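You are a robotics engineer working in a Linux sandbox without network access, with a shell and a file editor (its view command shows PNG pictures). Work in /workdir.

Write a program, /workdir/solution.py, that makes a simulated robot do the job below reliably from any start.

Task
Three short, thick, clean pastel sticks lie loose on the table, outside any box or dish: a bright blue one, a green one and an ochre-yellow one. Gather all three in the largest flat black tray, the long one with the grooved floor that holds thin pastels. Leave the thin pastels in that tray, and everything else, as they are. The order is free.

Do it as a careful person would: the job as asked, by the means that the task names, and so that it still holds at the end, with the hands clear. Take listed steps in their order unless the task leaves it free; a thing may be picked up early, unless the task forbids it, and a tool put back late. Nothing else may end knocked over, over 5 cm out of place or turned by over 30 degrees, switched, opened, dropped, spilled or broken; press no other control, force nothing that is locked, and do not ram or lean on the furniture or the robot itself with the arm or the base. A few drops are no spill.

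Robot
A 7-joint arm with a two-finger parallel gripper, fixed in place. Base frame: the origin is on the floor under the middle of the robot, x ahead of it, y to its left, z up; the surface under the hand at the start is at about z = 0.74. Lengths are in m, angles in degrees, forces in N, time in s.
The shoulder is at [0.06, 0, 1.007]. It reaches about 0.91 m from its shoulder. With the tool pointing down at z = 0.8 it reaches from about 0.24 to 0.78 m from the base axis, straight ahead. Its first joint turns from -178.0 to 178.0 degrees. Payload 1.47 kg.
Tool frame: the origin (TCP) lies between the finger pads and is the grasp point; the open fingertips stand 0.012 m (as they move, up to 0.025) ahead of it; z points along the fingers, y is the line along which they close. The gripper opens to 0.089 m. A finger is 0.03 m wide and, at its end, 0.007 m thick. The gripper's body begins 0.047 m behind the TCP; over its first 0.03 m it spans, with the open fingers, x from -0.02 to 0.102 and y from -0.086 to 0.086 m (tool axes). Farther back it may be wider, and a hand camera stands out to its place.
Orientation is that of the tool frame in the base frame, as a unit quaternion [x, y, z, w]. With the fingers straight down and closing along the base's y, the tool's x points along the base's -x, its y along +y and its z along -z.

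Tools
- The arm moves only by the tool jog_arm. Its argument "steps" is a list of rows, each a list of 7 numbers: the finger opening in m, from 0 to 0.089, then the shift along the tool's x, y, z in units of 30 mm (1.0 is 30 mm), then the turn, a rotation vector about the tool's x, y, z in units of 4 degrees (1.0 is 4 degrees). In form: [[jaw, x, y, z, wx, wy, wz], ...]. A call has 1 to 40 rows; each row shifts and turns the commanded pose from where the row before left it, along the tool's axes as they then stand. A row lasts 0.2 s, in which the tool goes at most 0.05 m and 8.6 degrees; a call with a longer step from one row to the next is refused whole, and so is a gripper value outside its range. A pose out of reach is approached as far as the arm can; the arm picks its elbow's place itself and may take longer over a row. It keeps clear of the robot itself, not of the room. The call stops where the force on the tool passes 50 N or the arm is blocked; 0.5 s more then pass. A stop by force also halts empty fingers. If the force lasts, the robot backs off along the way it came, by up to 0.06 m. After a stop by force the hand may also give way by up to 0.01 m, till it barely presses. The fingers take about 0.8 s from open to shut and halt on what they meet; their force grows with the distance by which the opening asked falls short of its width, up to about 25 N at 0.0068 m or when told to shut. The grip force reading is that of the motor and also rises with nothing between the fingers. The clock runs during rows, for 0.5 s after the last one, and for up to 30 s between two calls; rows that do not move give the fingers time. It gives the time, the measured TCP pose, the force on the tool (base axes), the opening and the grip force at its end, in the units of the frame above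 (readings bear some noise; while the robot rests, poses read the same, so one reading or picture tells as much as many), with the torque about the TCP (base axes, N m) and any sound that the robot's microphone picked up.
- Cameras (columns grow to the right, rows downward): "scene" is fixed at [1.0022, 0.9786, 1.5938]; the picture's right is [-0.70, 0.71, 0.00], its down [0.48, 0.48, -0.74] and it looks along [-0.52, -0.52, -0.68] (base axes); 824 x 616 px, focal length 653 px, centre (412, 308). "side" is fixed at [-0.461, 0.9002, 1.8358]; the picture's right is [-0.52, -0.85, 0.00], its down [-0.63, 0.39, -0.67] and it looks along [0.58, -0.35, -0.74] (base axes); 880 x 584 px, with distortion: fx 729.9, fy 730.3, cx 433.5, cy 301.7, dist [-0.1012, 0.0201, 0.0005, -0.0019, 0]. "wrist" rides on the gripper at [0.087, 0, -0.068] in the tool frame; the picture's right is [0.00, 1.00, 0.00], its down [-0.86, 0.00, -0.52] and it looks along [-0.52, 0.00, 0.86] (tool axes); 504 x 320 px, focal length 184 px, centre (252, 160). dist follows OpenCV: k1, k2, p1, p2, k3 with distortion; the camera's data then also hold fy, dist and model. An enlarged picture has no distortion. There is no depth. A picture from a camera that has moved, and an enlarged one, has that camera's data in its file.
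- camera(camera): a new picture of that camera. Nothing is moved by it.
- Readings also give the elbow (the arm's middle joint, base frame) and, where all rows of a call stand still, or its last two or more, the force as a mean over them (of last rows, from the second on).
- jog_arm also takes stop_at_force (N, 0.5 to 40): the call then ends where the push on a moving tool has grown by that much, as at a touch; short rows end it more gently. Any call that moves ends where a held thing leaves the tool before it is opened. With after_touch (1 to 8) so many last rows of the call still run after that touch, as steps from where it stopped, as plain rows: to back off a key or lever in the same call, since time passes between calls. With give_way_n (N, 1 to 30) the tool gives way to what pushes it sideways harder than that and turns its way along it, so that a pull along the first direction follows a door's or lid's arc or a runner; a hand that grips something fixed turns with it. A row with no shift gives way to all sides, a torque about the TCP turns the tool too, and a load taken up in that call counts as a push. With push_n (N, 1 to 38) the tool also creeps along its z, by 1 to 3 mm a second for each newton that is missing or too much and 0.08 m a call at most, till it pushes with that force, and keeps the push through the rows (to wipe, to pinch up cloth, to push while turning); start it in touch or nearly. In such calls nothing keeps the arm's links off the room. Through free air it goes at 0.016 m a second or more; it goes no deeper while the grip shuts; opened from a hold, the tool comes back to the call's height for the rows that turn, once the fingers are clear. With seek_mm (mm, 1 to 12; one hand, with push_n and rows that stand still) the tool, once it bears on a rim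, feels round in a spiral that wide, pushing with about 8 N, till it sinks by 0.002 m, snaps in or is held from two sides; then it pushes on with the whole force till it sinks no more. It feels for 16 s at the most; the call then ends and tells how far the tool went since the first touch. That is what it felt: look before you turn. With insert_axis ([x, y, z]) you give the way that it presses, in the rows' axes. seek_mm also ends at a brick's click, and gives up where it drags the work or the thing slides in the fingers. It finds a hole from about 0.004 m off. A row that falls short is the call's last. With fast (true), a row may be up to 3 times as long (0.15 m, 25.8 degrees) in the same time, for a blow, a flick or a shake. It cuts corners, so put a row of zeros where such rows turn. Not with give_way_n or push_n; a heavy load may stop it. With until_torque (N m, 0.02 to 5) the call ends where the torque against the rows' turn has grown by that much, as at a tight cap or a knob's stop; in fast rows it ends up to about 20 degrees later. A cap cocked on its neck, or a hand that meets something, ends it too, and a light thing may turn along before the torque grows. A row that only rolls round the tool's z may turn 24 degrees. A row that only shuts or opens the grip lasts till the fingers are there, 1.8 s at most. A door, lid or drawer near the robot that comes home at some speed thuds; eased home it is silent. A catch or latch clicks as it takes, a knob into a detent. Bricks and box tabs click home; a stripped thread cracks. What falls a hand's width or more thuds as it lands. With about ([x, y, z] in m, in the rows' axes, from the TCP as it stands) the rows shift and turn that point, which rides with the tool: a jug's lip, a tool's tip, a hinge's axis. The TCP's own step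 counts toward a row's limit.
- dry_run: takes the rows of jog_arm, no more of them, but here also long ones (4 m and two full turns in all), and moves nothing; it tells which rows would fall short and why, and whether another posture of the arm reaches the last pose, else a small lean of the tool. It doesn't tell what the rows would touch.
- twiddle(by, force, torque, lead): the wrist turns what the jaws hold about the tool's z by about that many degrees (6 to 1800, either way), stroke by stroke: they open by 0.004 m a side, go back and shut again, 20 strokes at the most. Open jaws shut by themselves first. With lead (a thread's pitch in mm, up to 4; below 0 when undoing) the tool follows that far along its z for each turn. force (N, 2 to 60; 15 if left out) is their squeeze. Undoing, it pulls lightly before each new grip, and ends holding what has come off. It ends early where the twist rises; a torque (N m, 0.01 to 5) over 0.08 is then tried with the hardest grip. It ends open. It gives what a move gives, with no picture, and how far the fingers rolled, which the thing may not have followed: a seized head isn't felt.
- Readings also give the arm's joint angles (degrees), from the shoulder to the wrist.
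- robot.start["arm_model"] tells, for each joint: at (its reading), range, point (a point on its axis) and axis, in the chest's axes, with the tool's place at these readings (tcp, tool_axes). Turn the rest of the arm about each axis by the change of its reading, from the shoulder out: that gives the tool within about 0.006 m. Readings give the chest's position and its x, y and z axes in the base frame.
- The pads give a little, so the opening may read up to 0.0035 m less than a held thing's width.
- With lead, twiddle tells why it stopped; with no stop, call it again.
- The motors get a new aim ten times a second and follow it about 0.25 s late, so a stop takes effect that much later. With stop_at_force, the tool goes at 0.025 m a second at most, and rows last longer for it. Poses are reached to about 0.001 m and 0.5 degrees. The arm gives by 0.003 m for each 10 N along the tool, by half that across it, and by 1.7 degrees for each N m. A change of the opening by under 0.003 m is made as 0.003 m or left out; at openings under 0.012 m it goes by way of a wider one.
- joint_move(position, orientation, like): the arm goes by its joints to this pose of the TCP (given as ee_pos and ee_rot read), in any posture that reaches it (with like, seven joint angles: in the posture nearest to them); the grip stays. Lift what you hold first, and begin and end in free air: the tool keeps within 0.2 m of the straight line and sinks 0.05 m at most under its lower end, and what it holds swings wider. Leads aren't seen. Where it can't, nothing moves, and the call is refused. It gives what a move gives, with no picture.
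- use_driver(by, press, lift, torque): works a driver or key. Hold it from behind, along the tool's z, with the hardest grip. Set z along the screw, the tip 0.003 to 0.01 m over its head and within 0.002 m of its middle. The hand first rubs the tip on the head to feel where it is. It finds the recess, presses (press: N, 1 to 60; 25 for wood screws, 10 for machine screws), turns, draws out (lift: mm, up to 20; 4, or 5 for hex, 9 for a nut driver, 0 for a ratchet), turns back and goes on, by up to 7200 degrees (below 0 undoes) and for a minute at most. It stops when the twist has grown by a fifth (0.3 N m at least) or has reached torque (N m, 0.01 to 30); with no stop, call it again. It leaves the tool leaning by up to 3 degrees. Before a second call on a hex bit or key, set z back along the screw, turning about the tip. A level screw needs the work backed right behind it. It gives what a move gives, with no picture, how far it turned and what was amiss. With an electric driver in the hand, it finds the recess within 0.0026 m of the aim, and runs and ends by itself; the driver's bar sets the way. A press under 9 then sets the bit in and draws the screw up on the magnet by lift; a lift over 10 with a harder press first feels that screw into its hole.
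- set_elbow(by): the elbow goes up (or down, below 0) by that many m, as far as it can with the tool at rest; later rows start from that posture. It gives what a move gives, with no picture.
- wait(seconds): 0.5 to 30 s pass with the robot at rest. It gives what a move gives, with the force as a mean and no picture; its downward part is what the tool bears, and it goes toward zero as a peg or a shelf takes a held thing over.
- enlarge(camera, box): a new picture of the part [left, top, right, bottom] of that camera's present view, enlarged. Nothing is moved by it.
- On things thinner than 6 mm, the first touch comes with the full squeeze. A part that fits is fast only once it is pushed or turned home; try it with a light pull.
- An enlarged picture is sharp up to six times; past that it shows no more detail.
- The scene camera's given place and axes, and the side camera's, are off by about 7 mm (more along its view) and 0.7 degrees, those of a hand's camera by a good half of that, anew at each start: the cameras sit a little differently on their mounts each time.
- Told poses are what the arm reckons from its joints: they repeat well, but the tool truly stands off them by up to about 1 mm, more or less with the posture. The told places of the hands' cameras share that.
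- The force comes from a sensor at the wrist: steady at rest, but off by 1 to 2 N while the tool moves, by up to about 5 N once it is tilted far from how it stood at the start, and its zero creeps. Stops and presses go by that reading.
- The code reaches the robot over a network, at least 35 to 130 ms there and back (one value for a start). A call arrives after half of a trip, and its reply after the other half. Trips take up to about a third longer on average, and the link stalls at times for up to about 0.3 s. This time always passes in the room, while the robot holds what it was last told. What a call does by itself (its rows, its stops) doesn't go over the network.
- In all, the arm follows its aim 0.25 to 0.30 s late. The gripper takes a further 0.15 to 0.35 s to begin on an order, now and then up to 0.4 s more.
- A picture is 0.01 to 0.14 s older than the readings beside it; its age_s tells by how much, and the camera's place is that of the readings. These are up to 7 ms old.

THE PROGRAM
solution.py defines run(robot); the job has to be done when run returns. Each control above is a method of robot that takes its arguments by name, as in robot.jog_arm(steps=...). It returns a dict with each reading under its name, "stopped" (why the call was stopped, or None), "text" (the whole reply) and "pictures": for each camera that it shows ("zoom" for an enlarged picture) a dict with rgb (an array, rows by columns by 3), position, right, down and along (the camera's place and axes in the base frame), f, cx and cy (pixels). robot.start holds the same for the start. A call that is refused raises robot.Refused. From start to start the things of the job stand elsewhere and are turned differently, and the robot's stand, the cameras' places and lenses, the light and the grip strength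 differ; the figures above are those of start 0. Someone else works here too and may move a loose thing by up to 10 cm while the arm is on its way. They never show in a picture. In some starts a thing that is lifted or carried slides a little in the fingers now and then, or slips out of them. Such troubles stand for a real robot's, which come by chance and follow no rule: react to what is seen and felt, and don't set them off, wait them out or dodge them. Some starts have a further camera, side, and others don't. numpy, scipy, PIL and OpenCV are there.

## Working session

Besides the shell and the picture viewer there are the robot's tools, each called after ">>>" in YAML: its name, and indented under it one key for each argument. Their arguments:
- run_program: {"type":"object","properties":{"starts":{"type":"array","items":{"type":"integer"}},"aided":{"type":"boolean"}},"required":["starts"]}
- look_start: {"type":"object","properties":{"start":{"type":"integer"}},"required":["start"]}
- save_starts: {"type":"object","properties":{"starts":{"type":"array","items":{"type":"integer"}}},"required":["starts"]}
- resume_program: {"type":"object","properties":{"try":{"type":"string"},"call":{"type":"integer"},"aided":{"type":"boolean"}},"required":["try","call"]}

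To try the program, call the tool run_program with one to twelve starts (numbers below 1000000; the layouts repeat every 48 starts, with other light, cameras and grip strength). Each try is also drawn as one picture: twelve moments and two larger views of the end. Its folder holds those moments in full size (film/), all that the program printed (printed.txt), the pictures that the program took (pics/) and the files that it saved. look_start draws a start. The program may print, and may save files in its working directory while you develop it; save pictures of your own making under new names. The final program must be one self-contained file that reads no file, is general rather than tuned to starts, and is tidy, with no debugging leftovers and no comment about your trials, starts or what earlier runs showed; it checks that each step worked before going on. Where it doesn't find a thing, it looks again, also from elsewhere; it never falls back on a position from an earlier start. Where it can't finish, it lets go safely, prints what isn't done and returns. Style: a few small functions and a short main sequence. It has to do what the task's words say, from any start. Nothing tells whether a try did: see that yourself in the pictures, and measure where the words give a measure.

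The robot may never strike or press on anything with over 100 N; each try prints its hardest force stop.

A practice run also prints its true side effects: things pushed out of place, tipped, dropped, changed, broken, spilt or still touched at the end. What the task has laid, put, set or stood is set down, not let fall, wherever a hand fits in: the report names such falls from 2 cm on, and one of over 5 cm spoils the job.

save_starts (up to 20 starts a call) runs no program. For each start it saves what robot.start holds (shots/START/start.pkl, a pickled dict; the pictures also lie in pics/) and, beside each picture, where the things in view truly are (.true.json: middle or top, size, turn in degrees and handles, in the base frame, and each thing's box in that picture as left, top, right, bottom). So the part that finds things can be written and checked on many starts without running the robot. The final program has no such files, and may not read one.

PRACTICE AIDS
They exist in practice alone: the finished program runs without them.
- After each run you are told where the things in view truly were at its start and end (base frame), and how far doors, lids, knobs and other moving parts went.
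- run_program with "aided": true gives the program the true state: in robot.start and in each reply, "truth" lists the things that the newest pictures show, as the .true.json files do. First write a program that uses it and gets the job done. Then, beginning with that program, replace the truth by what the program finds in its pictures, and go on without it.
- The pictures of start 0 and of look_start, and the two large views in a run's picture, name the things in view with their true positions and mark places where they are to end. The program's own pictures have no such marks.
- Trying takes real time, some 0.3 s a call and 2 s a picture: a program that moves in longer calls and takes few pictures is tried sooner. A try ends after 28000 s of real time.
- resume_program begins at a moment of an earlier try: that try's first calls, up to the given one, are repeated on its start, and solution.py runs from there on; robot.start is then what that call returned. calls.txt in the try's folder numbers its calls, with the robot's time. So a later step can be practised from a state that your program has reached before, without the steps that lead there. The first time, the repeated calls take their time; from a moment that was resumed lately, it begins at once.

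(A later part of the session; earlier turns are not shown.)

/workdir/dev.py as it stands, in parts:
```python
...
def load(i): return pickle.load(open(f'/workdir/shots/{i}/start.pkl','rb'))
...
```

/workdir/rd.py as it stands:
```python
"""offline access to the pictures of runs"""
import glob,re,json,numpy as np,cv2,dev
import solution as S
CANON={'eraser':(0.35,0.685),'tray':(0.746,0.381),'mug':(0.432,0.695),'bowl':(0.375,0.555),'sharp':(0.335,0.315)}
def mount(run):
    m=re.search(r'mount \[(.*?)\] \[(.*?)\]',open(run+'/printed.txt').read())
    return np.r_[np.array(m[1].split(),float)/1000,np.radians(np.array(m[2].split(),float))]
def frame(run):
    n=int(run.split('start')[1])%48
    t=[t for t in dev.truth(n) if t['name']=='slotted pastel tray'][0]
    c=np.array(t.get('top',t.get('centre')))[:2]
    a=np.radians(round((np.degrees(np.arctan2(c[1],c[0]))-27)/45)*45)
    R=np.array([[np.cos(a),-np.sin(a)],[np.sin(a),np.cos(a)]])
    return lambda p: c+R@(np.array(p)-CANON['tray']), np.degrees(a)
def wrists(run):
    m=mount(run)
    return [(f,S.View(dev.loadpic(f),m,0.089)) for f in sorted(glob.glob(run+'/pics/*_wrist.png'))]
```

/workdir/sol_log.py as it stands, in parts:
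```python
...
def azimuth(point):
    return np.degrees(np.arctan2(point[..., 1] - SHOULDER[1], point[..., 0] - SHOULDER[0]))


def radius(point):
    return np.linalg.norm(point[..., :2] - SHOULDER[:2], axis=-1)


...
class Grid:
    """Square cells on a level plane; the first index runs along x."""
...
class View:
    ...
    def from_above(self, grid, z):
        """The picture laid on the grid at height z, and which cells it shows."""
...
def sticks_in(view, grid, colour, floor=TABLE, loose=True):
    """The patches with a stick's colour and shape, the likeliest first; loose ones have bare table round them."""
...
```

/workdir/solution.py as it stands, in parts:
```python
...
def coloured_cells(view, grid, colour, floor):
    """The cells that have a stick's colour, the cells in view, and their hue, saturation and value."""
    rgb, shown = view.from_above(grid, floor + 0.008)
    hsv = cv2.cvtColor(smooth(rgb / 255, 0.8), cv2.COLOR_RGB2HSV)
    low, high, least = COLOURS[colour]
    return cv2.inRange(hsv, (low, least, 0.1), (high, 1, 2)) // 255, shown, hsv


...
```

>>> run_program:
  starts: [1,6,7,9,10,11,12,13,14,15]

```text
start 1: the program ran to its end; ended at 342 s after 226 calls; force stops 0; side effects: none; picture: runs/007_start1/film.png
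truly, at the start (base frame, m): soft half stick middle [0.633, -0.069, 0.747], turned -108.0 degrees; slotted pastel tray top [0.381, -0.746, 0.752], turned 179.0 degrees; soft half stick middle [0.764, -0.071, 0.747], turned 25.0 degrees; soft half stick middle [0.846, -0.097, 0.747], turned -119.0 degrees; electric pencil sharpener middle [0.315, -0.335, 0.801], turned 180.0 degrees; shavings tray middle [0.315, -0.322, 0.765], turned 180.0 degrees; bristle brush middle [0.51, -0.25, 0.746], turned -177.0 degrees; sanding paddle middle [0.54, -0.192, 0.743], turned -177.0 degrees; water bowl middle [0.555, -0.375, 0.771], turned 180.0 degrees; hard pastel middle [0.326, -0.564, 0.751], turned -91.0 degrees; hard pastel middle [0.337, -0.565, 0.751], turned -91.0 degrees; electric pencil sharpener cord middle [0.146, -0.55, 0.748]; hard pastel middle [0.314, -0.603, 0.751], turned -91.0 degrees; hard pastel middle [0.439, -0.586, 0.751], turned -91.0 degrees
truly, at the end (base frame, m): soft half stick middle [0.37, -0.559, 0.759], turned -180.0 degrees; slotted pastel tray top [0.381, -0.746, 0.752], turned 179.0 degrees; soft half stick middle [0.363, -0.602, 0.759], turned 0.0 degrees; soft half stick middle [0.292, -0.61, 0.759], turned 90.0 degrees; hard pastel middle [0.337, -0.565, 0.751], turned -91.0 degrees; hard pastel middle [0.326, -0.564, 0.751], turned -91.0 degrees; hard pastel middle [0.314, -0.603, 0.751], turned -91.0 degrees; hard pastel middle [0.418, -0.604, 0.756], turned 88.0 degrees; hard pastel middle [0.386, -0.637, 0.758], turned -178.0 degrees; hard pastel middle [0.429, -0.607, 0.757], turned 87.0 degrees; hard pastel middle [0.439, -0.586, 0.751], turned -91.0 degrees; hard pastel middle [0.45, -0.587, 0.751], turned -91.0 degrees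; hard pastel middle [0.461, -0.588, 0.751], turned -91.0 degrees; hard pastel middle [0.336, -0.694, 0.751], turned -91.0 degrees; hard pastel middle [0.358, -0.71, 0.751], turned -91.0 degrees; hard pastel middle [0.313, -0.706, 0.751], turned -91.0 degrees
The green stick: it was not found on the table.
The green stick: it was not found on the table.
The green stick: it was not found on the table.
The green stick: it was not found on the table.
Not in the tray: green

start 6: the program ran to its end; ended at 348 s after 226 calls; force stops 0; side effects: none; picture: runs/007_start6/film.png
truly, at the start (base frame, m): soft half stick middle [0.802, -0.056, 0.747], turned 69.0 degrees; slotted pastel tray top [0.381, -0.746, 0.752], turned 179.0 degrees; soft half stick middle [0.884, -0.115, 0.747], turned 60.0 degrees; soft half stick middle [0.624, -0.066, 0.747], turned -155.0 degrees; bristle brush middle [0.51, -0.25, 0.746], turned -177.0 degrees; electric pencil sharpener middle [0.315, -0.335, 0.801], turned 180.0 degrees; sanding paddle middle [0.54, -0.192, 0.743], turned -177.0 degrees; shavings tray middle [0.315, -0.322, 0.765], turned 180.0 degrees; water bowl middle [0.555, -0.375, 0.771], turned 180.0 degrees; eraser middle [0.685, -0.35, 0.746], turned -110.0 degrees; pencil pot middle [0.695, -0.432, 0.788], turned 180.0 degrees
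truly, at the end (base frame, m): soft half stick middle [0.374, -0.558, 0.759], turned -1.0 degrees; slotted pastel tray top [0.381, -0.746, 0.752], turned 179.0 degrees; soft half stick middle [0.363, -0.606, 0.759], turned -1.0 degrees; soft half stick middle [0.297, -0.656, 0.759], turned 89.0 degrees; hard pastel middle [0.337, -0.565, 0.751], turned -91.0 degrees; hard pastel middle [0.326, -0.564, 0.751], turned -91.0 degrees; hard pastel middle [0.314, -0.603, 0.751], turned -91.0 degrees; hard pastel middle [0.418, -0.604, 0.756], turned 88.0 degrees; hard pastel middle [0.386, -0.637, 0.758], turned -178.0 degrees; hard pastel middle [0.429, -0.607, 0.757], turned 87.0 degrees; hard pastel middle [0.439, -0.586, 0.751], turned -91.0 degrees; hard pastel middle [0.45, -0.587, 0.751], turned -91.0 degrees; hard pastel middle [0.461, -0.588, 0.751], turned -91.0 degrees; hard pastel middle [0.336, -0.694, 0.751], turned -91.0 degrees; hard pastel middle [0.358, -0.71, 0.751], turned -91.0 degrees; hard pastel middle [0.313, -0.706, 0.751], turned -91.0 degrees
The green stick: it was not found on the table.
The green stick: it was not found on the table.
The green stick: it was not found on the table.
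The green stick: it was not found on the table.
Not in the tray: green

start 7: the program ran to its end; ended at 550 s after 413 calls; force stops 0; side effects: none; picture: runs/007_start7/film.png
truly, at the start (base frame, m): soft half stick middle [0.071, 0.594, 0.747], turned 35.0 degrees; slotted pastel tray top [0.746, 0.381, 0.752], turned -91.0 degrees; soft half stick middle [0.135, 0.514, 0.747], turned -111.0 degrees; soft half stick middle [0.07, 0.837, 0.747], turned -85.0 degrees; electric pencil sharpener middle [0.335, 0.315, 0.801], turned -90.0 degrees; shavings tray middle [0.322, 0.315, 0.765], turned -90.0 degrees; bristle brush middle [0.25, 0.51, 0.746], turned -87.0 degrees; water bowl middle [0.375, 0.555, 0.771], turned -90.0 degrees; hard pastel middle [0.564, 0.326, 0.751], turned -1.0 degrees; hard pastel middle [0.565, 0.337, 0.751], turned -1.0 degrees; hard pastel middle [0.603, 0.314, 0.751], turned -1.0 degrees; sanding paddle middle [0.192, 0.54, 0.743], turned -87.0 degrees; hard pastel middle [0.586, 0.439, 0.751], turned -1.0 degrees; hard pastel middle [0.604, 0.418, 0.756], turned 178.0 degrees; hard pastel middle [0.587, 0.45, 0.751], turned -1.0 degrees; hard pastel middle [0.607, 0.429, 0.757], turned 177.0 degrees
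truly, at the end (base frame, m): soft half stick middle [0.564, 0.359, 0.759], turned 0.0 degrees; slotted pastel tray top [0.746, 0.381, 0.752], turned -91.0 degrees; soft half stick middle [0.598, 0.381, 0.759], turned -91.0 degrees; soft half stick middle [0.655, 0.297, 0.759], turned 164.0 degrees; hard pastel middle [0.565, 0.337, 0.751], turned -1.0 degrees; hard pastel middle [0.564, 0.326, 0.751], turned -1.0 degrees; hard pastel middle [0.603, 0.314, 0.751], turned -1.0 degrees; hard pastel middle [0.637, 0.386, 0.758], turned -88.0 degrees; hard pastel middle [0.604, 0.418, 0.756], turned 178.0 degrees; hard pastel middle [0.607, 0.429, 0.757], turned 177.0 degrees; hard pastel middle [0.586, 0.439, 0.751], turned -1.0 degrees; hard pastel middle [0.587, 0.45, 0.751], turned -1.0 degrees; hard pastel middle [0.587, 0.462, 0.751], turned -1.0 degrees; hard pastel middle [0.694, 0.336, 0.751], turned -1.0 degrees; hard pastel middle [0.709, 0.359, 0.751], turned -1.0 degrees; hard pastel middle [0.706, 0.313, 0.751], turned -1.0 degrees
MOVED [0.072 0.834]
The ochre stick: it has moved.
The green stick: it was not found on the table.
MOVED [0.072 0.835]
The ochre stick: it has moved.
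The blue stick: it was not found on the table.
The green stick: it was not found on the table.
MOVED [0.072 0.835]
The ochre stick: it has moved.
The green stick: it was not found on the table.
The blue stick: it was not found on the table.
The green stick: it was not found on the table.
Not in the tray: blue, green

start 9: the program ran to its end; ended at 209 s after 116 calls; force stops 0; side effects: none; picture: runs/007_start9/film.png
truly, at the start (base frame, m): soft half stick middle [0.125, 0.61, 0.747], turned 8.0 degrees; slotted pastel tray top [0.746, 0.381, 0.752], turned -91.0 degrees; soft half stick middle [0.092, 0.843, 0.747], turned 18.0 degrees; soft half stick middle [0.038, 0.774, 0.747], turned -77.0 degrees; sanding paddle middle [0.192, 0.54, 0.743], turned -87.0 degrees; bristle brush middle [0.25, 0.51, 0.746], turned -87.0 degrees; electric pencil sharpener middle [0.335, 0.315, 0.801], turned -90.0 degrees; shavings tray middle [0.322, 0.315, 0.765], turned -90.0 degrees; water bowl middle [0.375, 0.555, 0.771], turned -90.0 degrees
truly, at the end (base frame, m): soft half stick middle [0.555, 0.366, 0.759], turned 90.0 degrees; slotted pastel tray top [0.746, 0.381, 0.752], turned -91.0 degrees; soft half stick middle [0.605, 0.363, 0.759], turned -90.0 degrees; soft half stick middle [0.657, 0.296, 0.759], turned 180.0 degrees; hard pastel middle [0.565, 0.337, 0.751], turned -1.0 degrees; hard pastel middle [0.564, 0.326, 0.751], turned -1.0 degrees; hard pastel middle [0.603, 0.314, 0.751], turned -1.0 degrees; hard pastel middle [0.637, 0.386, 0.758], turned -88.0 degrees; hard pastel middle [0.604, 0.418, 0.756], turned 178.0 degrees; hard pastel middle [0.607, 0.429, 0.757], turned 177.0 degrees; hard pastel middle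 [0.586, 0.439, 0.751], turned -1.0 degrees; hard pastel middle [0.587, 0.45, 0.751], turned -1.0 degrees; hard pastel middle [0.587, 0.462, 0.751], turned -1.0 degrees; hard pastel middle [0.694, 0.336, 0.751], turned -1.0 degrees; hard pastel middle [0.709, 0.359, 0.751], turned -1.0 degrees; hard pastel middle [0.706, 0.313, 0.751], turned -1.0 degrees
All three sticks are in the tray.

start 10: the program ran to its end; ended at 352 s after 226 calls; force stops 0; side effects: none; picture: runs/007_start10/film.png
truly, at the start (base frame, m): soft half stick middle [0.126, 0.757, 0.747], turned -146.0 degrees; slotted pastel tray top [0.746, 0.381, 0.752], turned -90.0 degrees; soft half stick middle [0.024, 0.533, 0.747], turned 112.0 degrees; soft half stick middle [0.084, 0.65, 0.747], turned -42.0 degrees; electric pencil sharpener middle [0.335, 0.315, 0.801], turned -90.0 degrees; shavings tray middle [0.322, 0.315, 0.765], turned -90.0 degrees; electric pencil sharpener cord middle [0.55, 0.146, 0.748]; hard pastel middle [0.564, 0.326, 0.751], turned 0.0 degrees; hard pastel middle [0.565, 0.337, 0.751], turned 0.0 degrees; bristle brush middle [0.25, 0.51, 0.746], turned -87.0 degrees; hard pastel middle [0.603, 0.314, 0.751], turned 0.0 degrees; water bowl middle [0.375, 0.555, 0.771], turned -90.0 degrees; sanding paddle middle [0.192, 0.54, 0.743], turned -87.0 degrees; hard pastel middle [0.586, 0.439, 0.751], turned 0.0 degrees; hard pastel middle [0.604, 0.418, 0.756], turned 178.0 degrees; hard pastel middle [0.587, 0.45, 0.751], turned 0.0 degrees
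truly, at the end (base frame, m): soft half stick middle [0.556, 0.37, 0.759], turned -91.0 degrees; slotted pastel tray top [0.746, 0.381, 0.752], turned -91.0 degrees; soft half stick middle [0.598, 0.368, 0.759], turned 89.0 degrees; soft half stick middle [0.654, 0.297, 0.759], turned 165.0 degrees; hard pastel middle [0.565, 0.337, 0.751], turned -1.0 degrees; hard pastel middle [0.564, 0.326, 0.751], turned -1.0 degrees; hard pastel middle [0.603, 0.314, 0.751], turned -1.0 degrees; hard pastel middle [0.637, 0.386, 0.758], turned -88.0 degrees; hard pastel middle [0.604, 0.418, 0.756], turned 178.0 degrees; hard pastel middle [0.607, 0.429, 0.757], turned 177.0 degrees; hard pastel middle [0.586, 0.439, 0.751], turned -1.0 degrees; hard pastel middle [0.587, 0.451, 0.751], turned -1.0 degrees; hard pastel middle [0.588, 0.462, 0.751], turned -1.0 degrees; hard pastel middle [0.694, 0.336, 0.751], turned -1.0 degrees; hard pastel middle [0.71, 0.359, 0.751], turned -1.0 degrees; hard pastel middle [0.706, 0.313, 0.751], turned -1.0 degrees
The green stick: it was not found on the table.
The green stick: it was not found on the table.
The green stick: it was not found on the table.
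The green stick: it was not found on the table.
Not in the tray: green

start 11: the program ran to its end; ended at 330 s after 226 calls; force stops 0; side effects: none; picture: runs/007_start11/film.png
truly, at the start (base frame, m): soft half stick middle [0.069, 0.683, 0.747], turned 164.0 degrees; slotted pastel tray top [0.746, 0.381, 0.752], turned -91.0 degrees; soft half stick middle [0.054, 0.632, 0.747], turned -128.0 degrees; soft half stick middle [0.153, 0.753, 0.747], turned -99.0 degrees; electric pencil sharpener middle [0.335, 0.315, 0.801], turned -90.0 degrees; shavings tray middle [0.322, 0.315, 0.765], turned -90.0 degrees; bristle brush middle [0.25, 0.51, 0.746], turned -87.0 degrees; water bowl middle [0.375, 0.555, 0.771], turned -90.0 degrees; sanding paddle middle [0.192, 0.54, 0.743], turned -87.0 degrees; hard pastel middle [0.564, 0.326, 0.751], turned -1.0 degrees; hard pastel middle [0.565, 0.337, 0.751], turned -1.0 degrees; hard pastel middle [0.603, 0.314, 0.751], turned -1.0 degrees; electric pencil sharpener cord middle [0.55, 0.146, 0.748]; hard pastel middle [0.586, 0.439, 0.751], turned -1.0 degrees; hard pastel middle [0.587, 0.45, 0.751], turned -1.0 degrees; hard pastel middle [0.604, 0.418, 0.756], turned 178.0 degrees
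truly, at the end (base frame, m): soft half stick middle [0.602, 0.363, 0.759], turned 104.0 degrees; slotted pastel tray top [0.746, 0.381, 0.752], turned -91.0 degrees; soft half stick middle [0.558, 0.372, 0.759], turned -91.0 degrees; soft half stick middle [0.649, 0.298, 0.759], turned -165.0 degrees; hard pastel middle [0.565, 0.337, 0.751], turned -1.0 degrees; hard pastel middle [0.564, 0.326, 0.751], turned -1.0 degrees; hard pastel middle [0.603, 0.314, 0.751], turned -1.0 degrees; hard pastel middle [0.604, 0.418, 0.756], turned 178.0 degrees; hard pastel middle [0.637, 0.386, 0.758], turned -88.0 degrees; hard pastel middle [0.607, 0.429, 0.757], turned 177.0 degrees; hard pastel middle [0.586, 0.439, 0.751], turned -1.0 degrees; hard pastel middle [0.587, 0.45, 0.751], turned -1.0 degrees; hard pastel middle [0.587, 0.462, 0.751], turned -1.0 degrees; hard pastel middle [0.694, 0.336, 0.751], turned -1.0 degrees; hard pastel middle [0.71, 0.359, 0.751], turned -1.0 degrees; hard pastel middle [0.706, 0.313, 0.751], turned -1.0 degrees
The blue stick: it was not found on the table.
The blue stick: it was not found on the table.
The blue stick: it was not found on the table.
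The blue stick: it was not found on the table.
Not in the tray: blue

start 12: the program ran to its end; ended at 336 s after 226 calls; force stops 0; side effects: none; picture: runs/007_start12/film.png
truly, at the start (base frame, m): soft half stick middle [0.226, 0.716, 0.747], turned -52.0 degrees; slotted pastel tray top [0.746, 0.431, 0.752], turned -91.0 degrees; soft half stick middle [0.08, 0.533, 0.747], turned 157.0 degrees; soft half stick middle [0.135, 0.601, 0.747], turned 133.0 degrees; sanding paddle middle [0.192, 0.59, 0.743], turned -87.0 degrees; bristle brush middle [0.25, 0.56, 0.746], turned -87.0 degrees; electric pencil sharpener middle [0.335, 0.365, 0.801], turned -90.0 degrees; shavings tray middle [0.322, 0.365, 0.765], turned -90.0 degrees
truly, at the end (base frame, m): soft half stick middle [0.556, 0.42, 0.759], turned -91.0 degrees; slotted pastel tray top [0.746, 0.431, 0.752], turned -91.0 degrees; soft half stick middle [0.599, 0.416, 0.759], turned 89.0 degrees; soft half stick middle [0.657, 0.349, 0.759], turned -1.0 degrees; hard pastel middle [0.565, 0.387, 0.751], turned -1.0 degrees; hard pastel middle [0.564, 0.376, 0.751], turned -1.0 degrees; hard pastel middle [0.603, 0.364, 0.751], turned -1.0 degrees; hard pastel middle [0.637, 0.436, 0.758], turned -88.0 degrees; hard pastel middle [0.604, 0.468, 0.756], turned 178.0 degrees; hard pastel middle [0.607, 0.479, 0.757], turned 177.0 degrees; hard pastel middle [0.586, 0.489, 0.751], turned -1.0 degrees; hard pastel middle [0.587, 0.5, 0.751], turned -1.0 degrees; hard pastel middle [0.587, 0.512, 0.751], turned -1.0 degrees; hard pastel middle [0.694, 0.386, 0.751], turned -1.0 degrees; hard pastel middle [0.706, 0.363, 0.751], turned -1.0 degrees; hard pastel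 middle [0.709, 0.408, 0.751], turned -1.0 degrees
The green stick: it was not found on the table.
The green stick: it was not found on the table.
The green stick: it was not found on the table.
The green stick: it was not found on the table.
Not in the tray: green

start 13: the program ran to its end; ended at 217 s after 114 calls; force stops 0; side effects: none; picture: runs/007_start13/film.png
truly, at the start (base frame, m): soft half stick middle [0.139, 0.812, 0.747], turned -165.0 degrees; slotted pastel tray top [0.746, 0.381, 0.752], turned -91.0 degrees; soft half stick middle [0.082, 0.792, 0.747], turned -173.0 degrees; soft half stick middle [0.05, 0.673, 0.747], turned 138.0 degrees; sanding paddle middle [0.192, 0.54, 0.743], turned -87.0 degrees; electric pencil sharpener middle [0.335, 0.315, 0.801], turned -90.0 degrees; bristle brush middle [0.25, 0.51, 0.746], turned -87.0 degrees; shavings tray middle [0.322, 0.315, 0.765], turned -90.0 degrees
truly, at the end (base frame, m): soft half stick middle [0.555, 0.368, 0.759], turned -90.0 degrees; slotted pastel tray top [0.746, 0.381, 0.752], turned -91.0 degrees; soft half stick middle [0.597, 0.365, 0.759], turned 105.0 degrees; soft half stick middle [0.657, 0.299, 0.759], turned 0.0 degrees; hard pastel middle [0.565, 0.337, 0.751], turned -1.0 degrees; hard pastel middle [0.564, 0.326, 0.751], turned -1.0 degrees; hard pastel middle [0.603, 0.314, 0.751], turned -1.0 degrees; hard pastel middle [0.604, 0.418, 0.756], turned 178.0 degrees; hard pastel middle [0.637, 0.386, 0.758], turned -88.0 degrees; hard pastel middle [0.607, 0.429, 0.757], turned 177.0 degrees; hard pastel middle [0.586, 0.439, 0.751], turned -1.0 degrees; hard pastel middle [0.587, 0.45, 0.751], turned -1.0 degrees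; hard pastel middle [0.587, 0.462, 0.751], turned -1.0 degrees; hard pastel middle [0.694, 0.336, 0.751], turned -1.0 degrees; hard pastel middle [0.709, 0.359, 0.751], turned -1.0 degrees; hard pastel middle [0.706, 0.313, 0.751], turned -1.0 degrees
All three sticks are in the tray.

start 14: the program ran to its end; ended at 261 s after 210 calls; force stops 15, the hardest at 73 N; side effects: none; picture: runs/007_start14/film.png
truly, at the start (base frame, m): soft half stick middle [0.123, 0.74, 0.747], turned 90.0 degrees; slotted pastel tray top [0.746, 0.431, 0.752], turned -91.0 degrees; soft half stick middle [0.048, 0.717, 0.747], turned 42.0 degrees; soft half stick middle [0.035, 0.854, 0.747], turned 150.0 degrees; electric pencil sharpener middle [0.335, 0.365, 0.801], turned -90.0 degrees; shavings tray middle [0.322, 0.365, 0.765], turned -90.0 degrees; electric pencil sharpener cord middle [0.55, 0.196, 0.748]; hard pastel middle [0.564, 0.376, 0.751], turned -1.0 degrees; hard pastel middle [0.565, 0.387, 0.751], turned -1.0 degrees; hard pastel middle [0.603, 0.364, 0.751], turned -1.0 degrees; hard pastel middle [0.604, 0.468, 0.756], turned 178.0 degrees; hard pastel middle [0.637, 0.436, 0.758], turned -88.0 degrees; hard pastel middle [0.586, 0.489, 0.751], turned -1.0 degrees; hard pastel middle [0.607, 0.479, 0.757], turned 177.0 degrees; bristle brush middle [0.25, 0.56, 0.746], turned -87.0 degrees; hard pastel middle [0.587, 0.5, 0.751], turned -1.0 degrees
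truly, at the end (base frame, m): soft half stick middle [0.123, 0.74, 0.747], turned 90.0 degrees; slotted pastel tray top [0.746, 0.431, 0.752], turned -91.0 degrees; soft half stick middle [0.048, 0.717, 0.747], turned 42.0 degrees; soft half stick middle [0.035, 0.854, 0.747], turned 150.0 degrees; hard pastel middle [0.565, 0.387, 0.751], turned -1.0 degrees; hard pastel middle [0.564, 0.376, 0.751], turned -1.0 degrees; hard pastel middle [0.603, 0.364, 0.751], turned -1.0 degrees; hard pastel middle [0.637, 0.436, 0.758], turned -88.0 degrees; hard pastel middle [0.604, 0.468, 0.756], turned 178.0 degrees; hard pastel middle [0.607, 0.479, 0.757], turned 177.0 degrees; hard pastel middle [0.586, 0.489, 0.751], turned -1.0 degrees; hard pastel middle [0.587, 0.5, 0.751], turned -1.0 degrees; hard pastel middle [0.587, 0.512, 0.751], turned -1.0 degrees; hard pastel middle [0.694, 0.386, 0.751], turned -1.0 degrees; hard pastel middle [0.706, 0.363, 0.751], turned -1.0 degrees; hard pastel middle [0.709, 0.409, 0.751], turned -1.0 degrees
truly, parts that move: top left chest drawer slides from 0 (shut) to 473 (open) mm: 0 at the start, 0 to 0 on the way, 0 at the end
 was stopped in row 7: the force on the tool passed its limit at 50 N (the readings are from after the stop); the commanded pose is now the measured one.
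The ochre stick: the arm was stopped in row 8: the force on the tool passed its limit at 65 N (the readings are from after the stop); the commanded pose is now the measured one.
The blue stick: the arm was stopped in row 7: the force on the tool passed its limit at 50 N (the readings are from after the stop); the commanded pose is now the measured one.
The green stick: the arm was stopped in row 7: the force on the tool passed its limit at 57 N (the readings are from after the stop); the commanded pose is now the measured one.
The ochre stick: the arm was stopped in row 7: the force on the tool passed its limit at 50 N (the readings are from after the stop); the commanded pose is now the measured one.
The blue stick: the arm was stopped in row 7: the force on the tool passed its limit at 50 N (the readings are from after the stop); the commanded pose is now the measured one.
The green stick: the arm was stopped in row 7: the force on the tool passed its limit at 50 N (the readings are from after the stop); the commanded pose is now the measured one.
The ochre stick: the arm was stopped in row 8: the force on the tool passed its limit at 68 N (the readings are from after the stop); the commanded pose is now the measured one.
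The blue stick: the arm was stopped in row 7: the force on the tool passed its limit at 50 N (the readings are from after the stop); the commanded pose is now the measured one.
The green stick: the arm was stopped in row 7: the force on the tool passed its limit at 50 N (the readings are from after the stop); the commanded pose is now the measured one.
The ochre stick: the arm was stopped in row 8: the force on the tool passed its limit at 73 N (the readings are from after the stop); the commanded pose is now the measured one.
The blue stick: the arm was stopped in row 7: the force on the tool passed its limit at 50 N (the readings are from after the stop); the commanded pose is now the measured one.
The green stick: the arm was stopped in row 7: the force on the tool passed its limit at 67 N (the readings are from after the stop); the commanded pose is now the measured one.
The ochre stick: the arm was stopped in row 8: the force on the tool passed its limit at 50 N (the readings are from after the stop); the commanded pose is now the measured one.
Not in the tray: blue, green, ochre

start 15: the program ran to its end; ended at 488 s after 352 calls; force stops 0; side effects: none; picture: runs/007_start15/film.png
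truly, at the start (base frame, m): soft half stick middle [0.278, 0.688, 0.747], turned -89.0 degrees; slotted pastel tray top [0.746, 0.381, 0.752], turned -91.0 degrees; soft half stick middle [0.04, 0.668, 0.747], turned 43.0 degrees; soft half stick middle [0.064, 0.718, 0.747], turned -172.0 degrees; sanding paddle middle [0.192, 0.54, 0.743], turned -87.0 degrees; bristle brush middle [0.25, 0.51, 0.746], turned -87.0 degrees; electric pencil sharpener middle [0.335, 0.315, 0.801], turned -90.0 degrees; shavings tray middle [0.322, 0.315, 0.765], turned -90.0 degrees; water bowl middle [0.375, 0.555, 0.771], turned -90.0 degrees
truly, at the end (base frame, m): soft half stick middle [0.555, 0.369, 0.759], turned -91.0 degrees; slotted pastel tray top [0.746, 0.381, 0.752], turned -91.0 degrees; soft half stick middle [0.595, 0.367, 0.759], turned 89.0 degrees; soft half stick middle [0.653, 0.307, 0.759], turned 119.0 degrees; hard pastel middle [0.565, 0.337, 0.751], turned -1.0 degrees; hard pastel middle [0.564, 0.326, 0.751], turned -1.0 degrees; hard pastel middle [0.603, 0.314, 0.751], turned -1.0 degrees; hard pastel middle [0.637, 0.386, 0.758], turned -88.0 degrees; hard pastel middle [0.604, 0.418, 0.756], turned 178.0 degrees; hard pastel middle [0.607, 0.429, 0.757], turned 177.0 degrees; hard pastel middle [0.586, 0.439, 0.751], turned -1.0 degrees; hard pastel middle [0.587, 0.45, 0.751], turned -1.0 degrees; hard pastel middle [0.587, 0.462, 0.751], turned -1.0 degrees; hard pastel middle [0.694, 0.336, 0.751], turned -1.0 degrees; hard pastel middle [0.71, 0.359, 0.751], turned -1.0 degrees; hard pastel middle [0.706, 0.313, 0.751], turned -1.0 degrees
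The green stick: it was not found on the table.
The ochre stick: it was not found on the table.
The green stick: it was not found on the table.
The ochre stick: it was not found on the table.
The green stick: it was not found on the table.
The ochre stick: it was not found on the table.
The green stick: it was not found on the table.
The ochre stick: it was not found on the table.
Not in the tray: green, ochre
```

```bash
cd /workdir && head -20 runs/007_start14/log.txt | cut -c1-260; echo; cut -c1-200 runs/007_start7/log.txt | head -70
```

```text
  rough Tray(xy=array([0.74 , 0.432]), yaw=0, score=0.23286683857440948)
mount [-3.4 -0.7 -2.3] [ 0.12  0.09 -0.23]
  tray Tray(xy=array([0.745, 0.43 ]), yaw=-1, score=0.16152307391166687)
blue 27.7
  guess Stick(xy=array([0.118, 0.738]), yaw=86.01371341541405, misfit=0.46073768)
  guess Stick(xy=array([0.125, 0.741]), yaw=91.25497869505197, misfit=0.4173797)
  guess Stick(xy=array([0.82 , 0.219]), yaw=115.484371150902, misfit=0.9824798)
  short [ 0.783  0.208  0.927 16.033  0.    31.2  ] [ 0.777  0.205  0.922 15.015 -0.384 30.348] [19.9, 38.2, -5.0, 82.9, 3.6, 28.7, -0.9]
  short [ 0.678  0.408  0.927 33.458  0.    31.2  ] [ 0.681  0.409  0.931 34.33  -0.176 32.034] [32.1, 36.3, 1.4, 84.9, -0.6, 26.7, -0.9]
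  guess Stick(xy=array([0.118, 0.738]), yaw=86.28295417290498, misfit=0.45492753)
  guess Stick(xy=array([0.125, 0.741]), yaw=91.25497869505197, misfit=0.4243146)
  stopped: stopped in row 7: the force on the tool passed its limit at 56 N (the readings are from after the stop); the commanded pose is now the measured one [ 0.757  0.167  0.923 13.298 -0.054 33.58 ] [-0.4, -0.3, -1.0] 0.0889
The blue stick: the arm was stopped in row 7: the force on the tool passed its limit at 56 N (the readings are from after the stop); the commanded pose is now the measured one.
  short [ 0.559  0.396  0.936 38.458  0.    20.   ] [ 0.558  0.395  0.94  38.492  0.684 19.024] [35.1, 20.5, 3.6, 101.3, -0.9, 39.2, 0.5]
  tray Tray(xy=array([0.745, 0.43 ]), yaw=-1, score=0.15948429703712463)
green 46.0
  guess Stick(xy=array([0.042, 0.715]), yaw=-140.8624867299249, misfit=0.35205886)
  guess Stick(xy=array([0.05 , 0.719]), yaw=-140.33625448842372, misfit=0.44676775)
  guess Stick(xy=array([0.042, 0.715]), yaw=-141.22203816434197, misfit=0.36018556)
  guess Stick(xy=array([0.05 , 0.719]), yaw=-140.02632251580852, misfit=0.44376665)

  rough Tray(xy=array([0.75 , 0.403]), yaw=0, score=0.2672979533672333)
mount [-0.4 -4.1 -2.7] [-0.09  0.48 -0.11]
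  tray Tray(xy=array([0.746, 0.38 ]), yaw=-1, score=0.16721391677856445)
blue 25.3
  guess Stick(xy=array([0.075, 0.587]), yaw=-139.45019429969736, misfit=0.41707236)
  cover 0.78 533
  stick Stick(xy=array([0.071, 0.593]), yaw=-145.32855604380984, misfit=0.596984)
  grip [  0.068   0.592   0.772 124.671  -8.     15.   ] 0.052 cost 4.5 gap 0.0188
  cover 0.89 533
  cover 0.93 533
  held 0.0387 27.9 [0.2, 0.1, 2.6]
  tray Tray(xy=array([0.746, 0.38 ]), yaw=-1, score=0.1581963449716568)
  release [ 0.564  0.36   0.785 89.     0.    15.371] cost 34.4 gap 0.0060
  stopped: stopped in row 19 [ 0.564  0.36   0.788 89.154 -0.212 15.437] [-0.2, 0.2, 0.9] 0.0387
  stopped: stopped in row 3: [ 0.564  0.36   0.788 89.084 -0.122 15.367] [-0.3, -0.1, 1.0] 0.0387
  down 0.0031 0.0387 [-0.3, -0.1, 1.0]
  tray Tray(xy=array([0.746, 0.38 ]), yaw=-1, score=0.16435159742832184)
  in tray blue [] []
green 83.8
  guess Stick(xy=array([0.14 , 0.508]), yaw=65.84416122442249, misfit=0.3702656)
  cover 0.89 529
  stick Stick(xy=array([0.136, 0.514]), yaw=69.43420827953334, misfit=0.49978817)
  grip [ 0.137  0.515  0.77  69.434  0.    15.   ] 0.026 cost 1.1 gap 0.0120
  cover 0.91 529
  cover 0.92 529
  held 0.0141 27.9 [0.5, 0.8, 0.1]
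  tray Tray(xy=array([0.746, 0.38 ]), yaw=-1, score=0.15481798350811005)
  release [ 0.598  0.384  0.783 89.     0.    14.891] cost 38.6 gap 0.0040
  stopped: stopped in row 20 [ 0.598  0.384  0.783 89.246 -0.148 14.703] [0.6, 0.8, 0.8] 0.0141
  down 0.0005 0.0141 [0.6, 0.8, 0.8]
  tray Tray(xy=array([0.746, 0.382]), yaw=0, score=0.15873096883296967)
  in tray blue [] []
  in tray green [] []
ochre 140.1
  guess Stick(xy=array([0.071, 0.829]), yaw=89.65846850008396, misfit=0.52669954)
  guess Stick(xy=array([0.076, 0.841]), yaw=96.44471832638727, misfit=0.50584465)
  cover 0.45 533
The ochre stick: it has moved.
  tray Tray(xy=array([0.746, 0.38 ]), yaw=-1, score=0.15983742475509644)
  in tray blue [array([ 1., -0.])] [0.99]
  in tray green [] []
green 160.3
The green stick: it was not found on the table.
  tray Tray(xy=array([0.746, 0.379]), yaw=-1, score=0.16142569482326508)
  in tray blue [] []
  in tray green [] []
ochre 191.0
  guess Stick(xy=array([0.071, 0.829]), yaw=89.2344395740129, misfit=0.530917)
  guess Stick(xy=array([0.076, 0.841]), yaw=96.44471832638727, misfit=0.5083561)
  guess Stick(xy=array([0.071, 0.829]), yaw=89.06902934616144, misfit=0.5384005)
  guess Stick(xy=array([0.076, 0.841]), yaw=96.44471832638727, misfit=0.5036981)
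  guess Stick(xy=array([0.342, 0.69 ]), yaw=161.3228995157925, misfit=0.81336087)
  guess Stick(xy=array([0.071, 0.829]), yaw=89.65846850008396, misfit=0.5222349)
  guess Stick(xy=array([0.076, 0.841]), yaw=96.44471832638727, misfit=0.5041151)
  guess Stick(xy=array([0.071, 0.838]), yaw=99.38730805215307, misfit=0.7653265)
  guess Stick(xy=array([0.071, 0.828]), yaw=88.18652616959544, misfit=0.51473194)
  guess Stick(xy=array([0.076, 0.841]), yaw=97.83747114432819, misfit=0.4889991)
  guess Stick(xy=array([0.071, 0.836]), yaw=95.01534913737144, misfit=0.5245341)
  cover 0.32 533
The ochre stick: it has moved.
  tray Tray(xy=array([0.746, 0.38 ]), yaw=-1, score=0.15489128232002258)
  in tray blue [] []
  in tray green [] []
blue 254.2
The blue stick: it was not found on the table.
  tray Tray(xy=array([0.746, 0.379]), yaw=-1, score=0.15498870611190796)
  in tray blue [] []
  in tray green [] []
green 287.5
The green stick: it was not found on the table.
```

View /workdir/runs/007_start14/film.png

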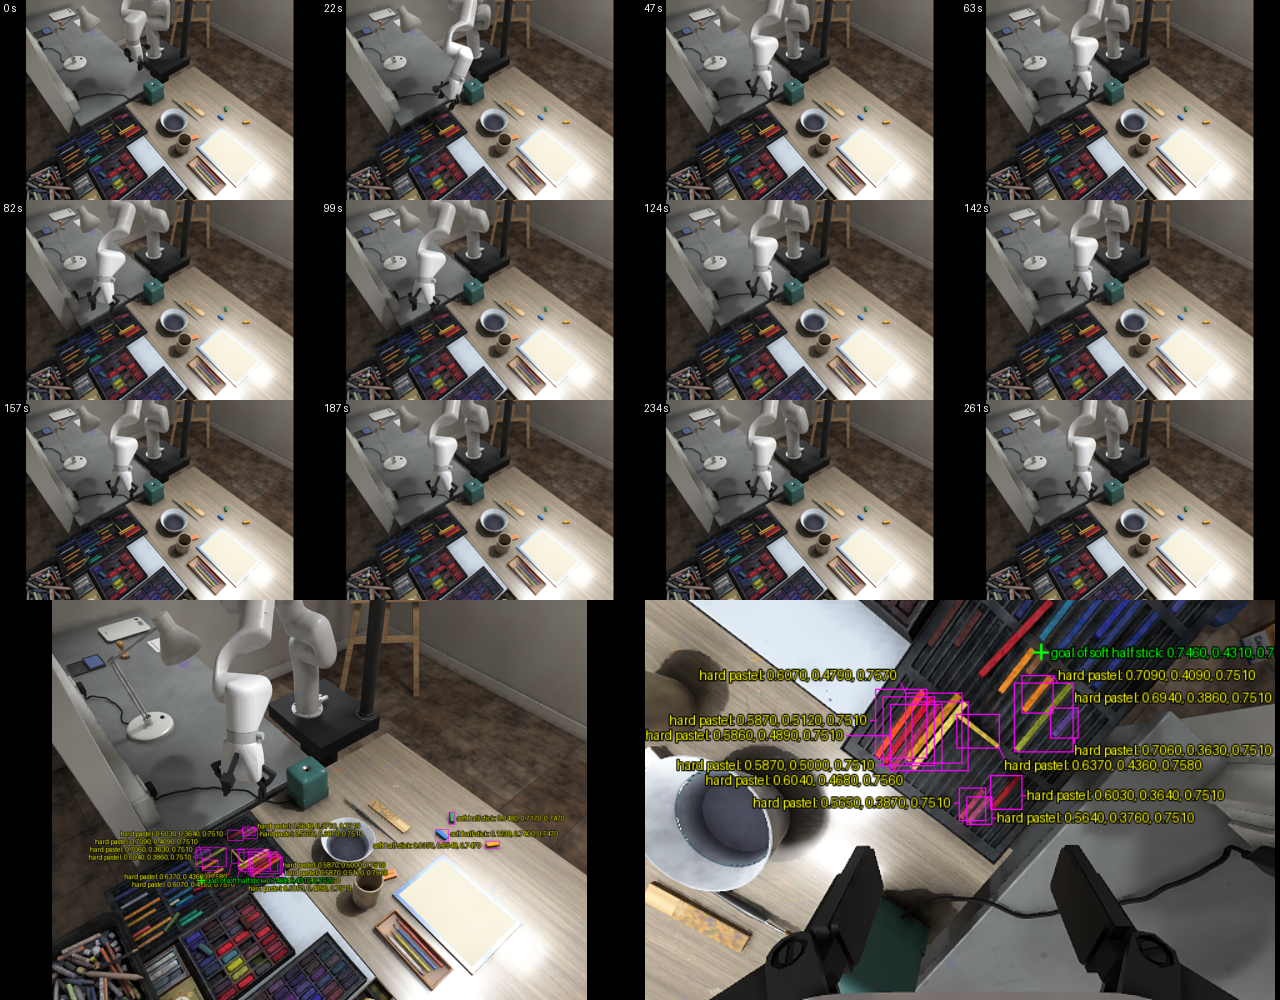

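```bash
cd /workdir && cat > t19.py <<'E'
import rd,dev,numpy as np,cv2, solution as S
b=[]
for i in range(36):
    F,a=rd.frame(f'x_start{i}'); p=np.array(dev.load(i)['ee_pos']); b.append((round(S.azimuth(p)-a),round(S.radius(p),2),round(p[2],2)))
print(sorted(b))
tiles=[]
for f,v in rd.wrists('runs/007_start7'):
    c=np.array([0.07,0.837])
    if np.linalg.norm(v.position[:2]-c)<0.12 and len(tiles)<16:
        g=S.Grid(c,0.04,0.001); m,sh,hsv=S.coloured_cells(v,g,'ochre',S.TABLE); rgb=v.from_above(g,0.748)[0]
        tiles.append(np.vstack([rgb[...,::-1],np.dstack([m*255]*3)])); print(f[-13:],[(s.xy.round(3),round(s.yaw),round(float(s.misfit),2)) for s in S.sticks_in(v,g,'ochre')])
cv2.imwrite('view/a.png',cv2.resize(np.hstack(tiles),None,fx=1.3,fy=1.3))
E
python3 t19.py
```

```text
[(18, 0.48, 1.02), (24, 0.34, 1.02), (30, 0.41, 1.03), (34, 0.48, 0.97), (37, 0.38, 0.95), (41, 0.33, 1.0), (41, 0.49, 1.02), (43, 0.43, 0.94), (44, 0.35, 0.93), (46, 0.49, 1.04), (50, 0.34, 0.93), (50, 0.43, 1.0), (53, 0.43, 0.98), (53, 0.43, 1.01), (54, 0.4, 0.96), (57, 0.33, 1.02), (63, 0.44, 1.01), (67, 0.34, 0.94), (72, 0.37, 0.97), (78, 0.36, 0.98), (86, 0.39, 0.99), (87, 0.41, 1.02), (87, 0.46, 0.97), (88, 0.48, 1.02), (91, 0.39, 1.0), (91, 0.51, 0.94), (92, 0.4, 0.94), (94, 0.39, 0.95), (94, 0.44, 0.99), (95, 0.42, 0.99), (96, 0.36, 1.0), (96, 0.4, 0.99), (102, 0.48, 0.96), (103, 0.43, 0.99), (113, 0.46, 0.93), (116, 0.45, 1.03)]Traceback (most recent call last):
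  File "/workdir/t19.py", line 7, in <module>
    for f,v in rd.wrists('runs/007_start7'):
               ~~~~~~~~~^^^^^^^^^^^^^^^^^^^
  File "/workdir/rd.py", line 16, in wrists
    m=mount(run)
  File "/workdir/rd.py", line 7, in mount
    return np.r_[np.array(m[1].split(),float)/1000,np.radians(np.array(m[2].split(),float))]
                          ~^^^
TypeError: 'NoneType' object is not subscriptable
```

View /workdir/view/a.png

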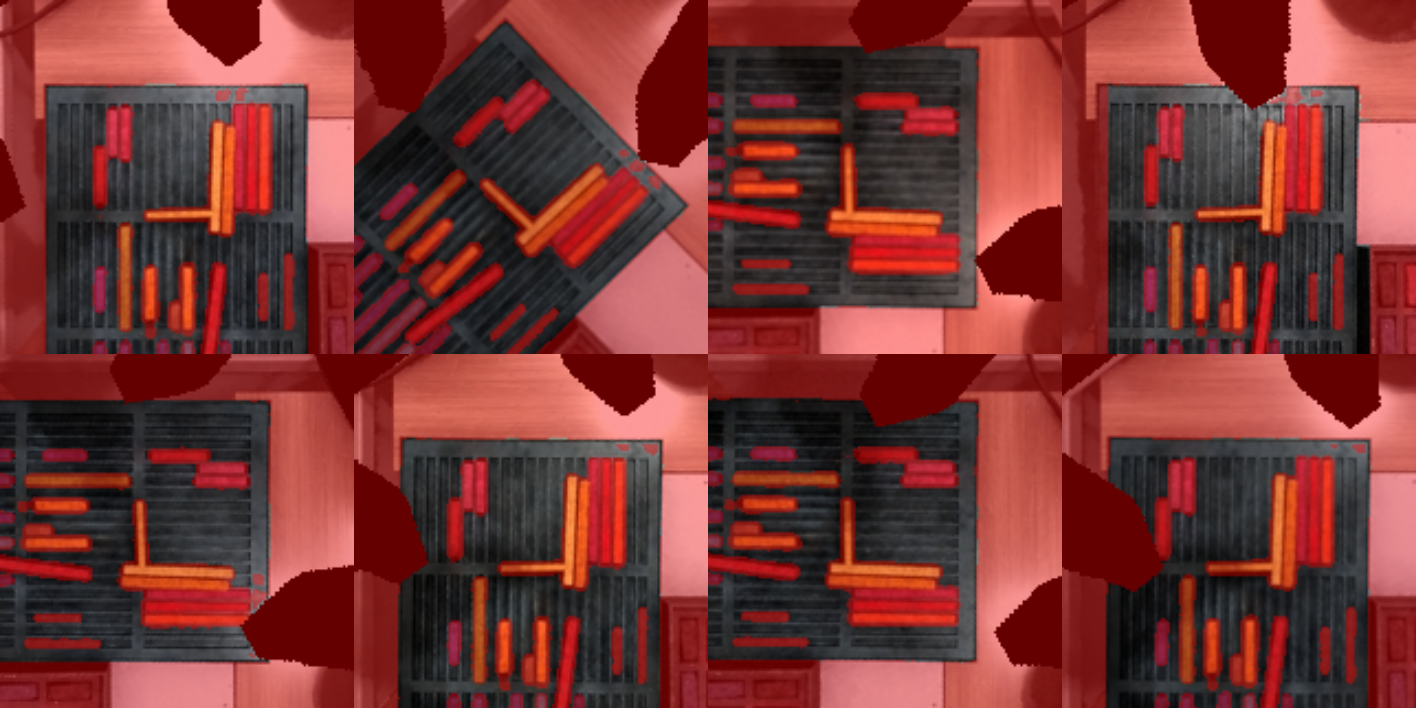

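```bash
cd /workdir && sed -i "s|open(run+'/printed.txt').read())|''.join(open(f).read() for f in glob.glob(run+'/*.txt')))|" rd.py && python3 t19.py | tail -16
```

```text
104_wrist.png []
106_wrist.png [(array([0.072, 0.834]), 95, 0.95)]
109_wrist.png []
111_wrist.png [(array([0.071, 0.836]), 95, 0.62)]
113_wrist.png [(array([0.071, 0.837]), 96, 0.46)]
115_wrist.png [(array([0.071, 0.837]), 95, 0.91)]
117_wrist.png []
152_wrist.png []
154_wrist.png []
163_wrist.png []
165_wrist.png []
176_wrist.png []
178_wrist.png []
185_wrist.png []
189_wrist.png []
191_wrist.png []
```

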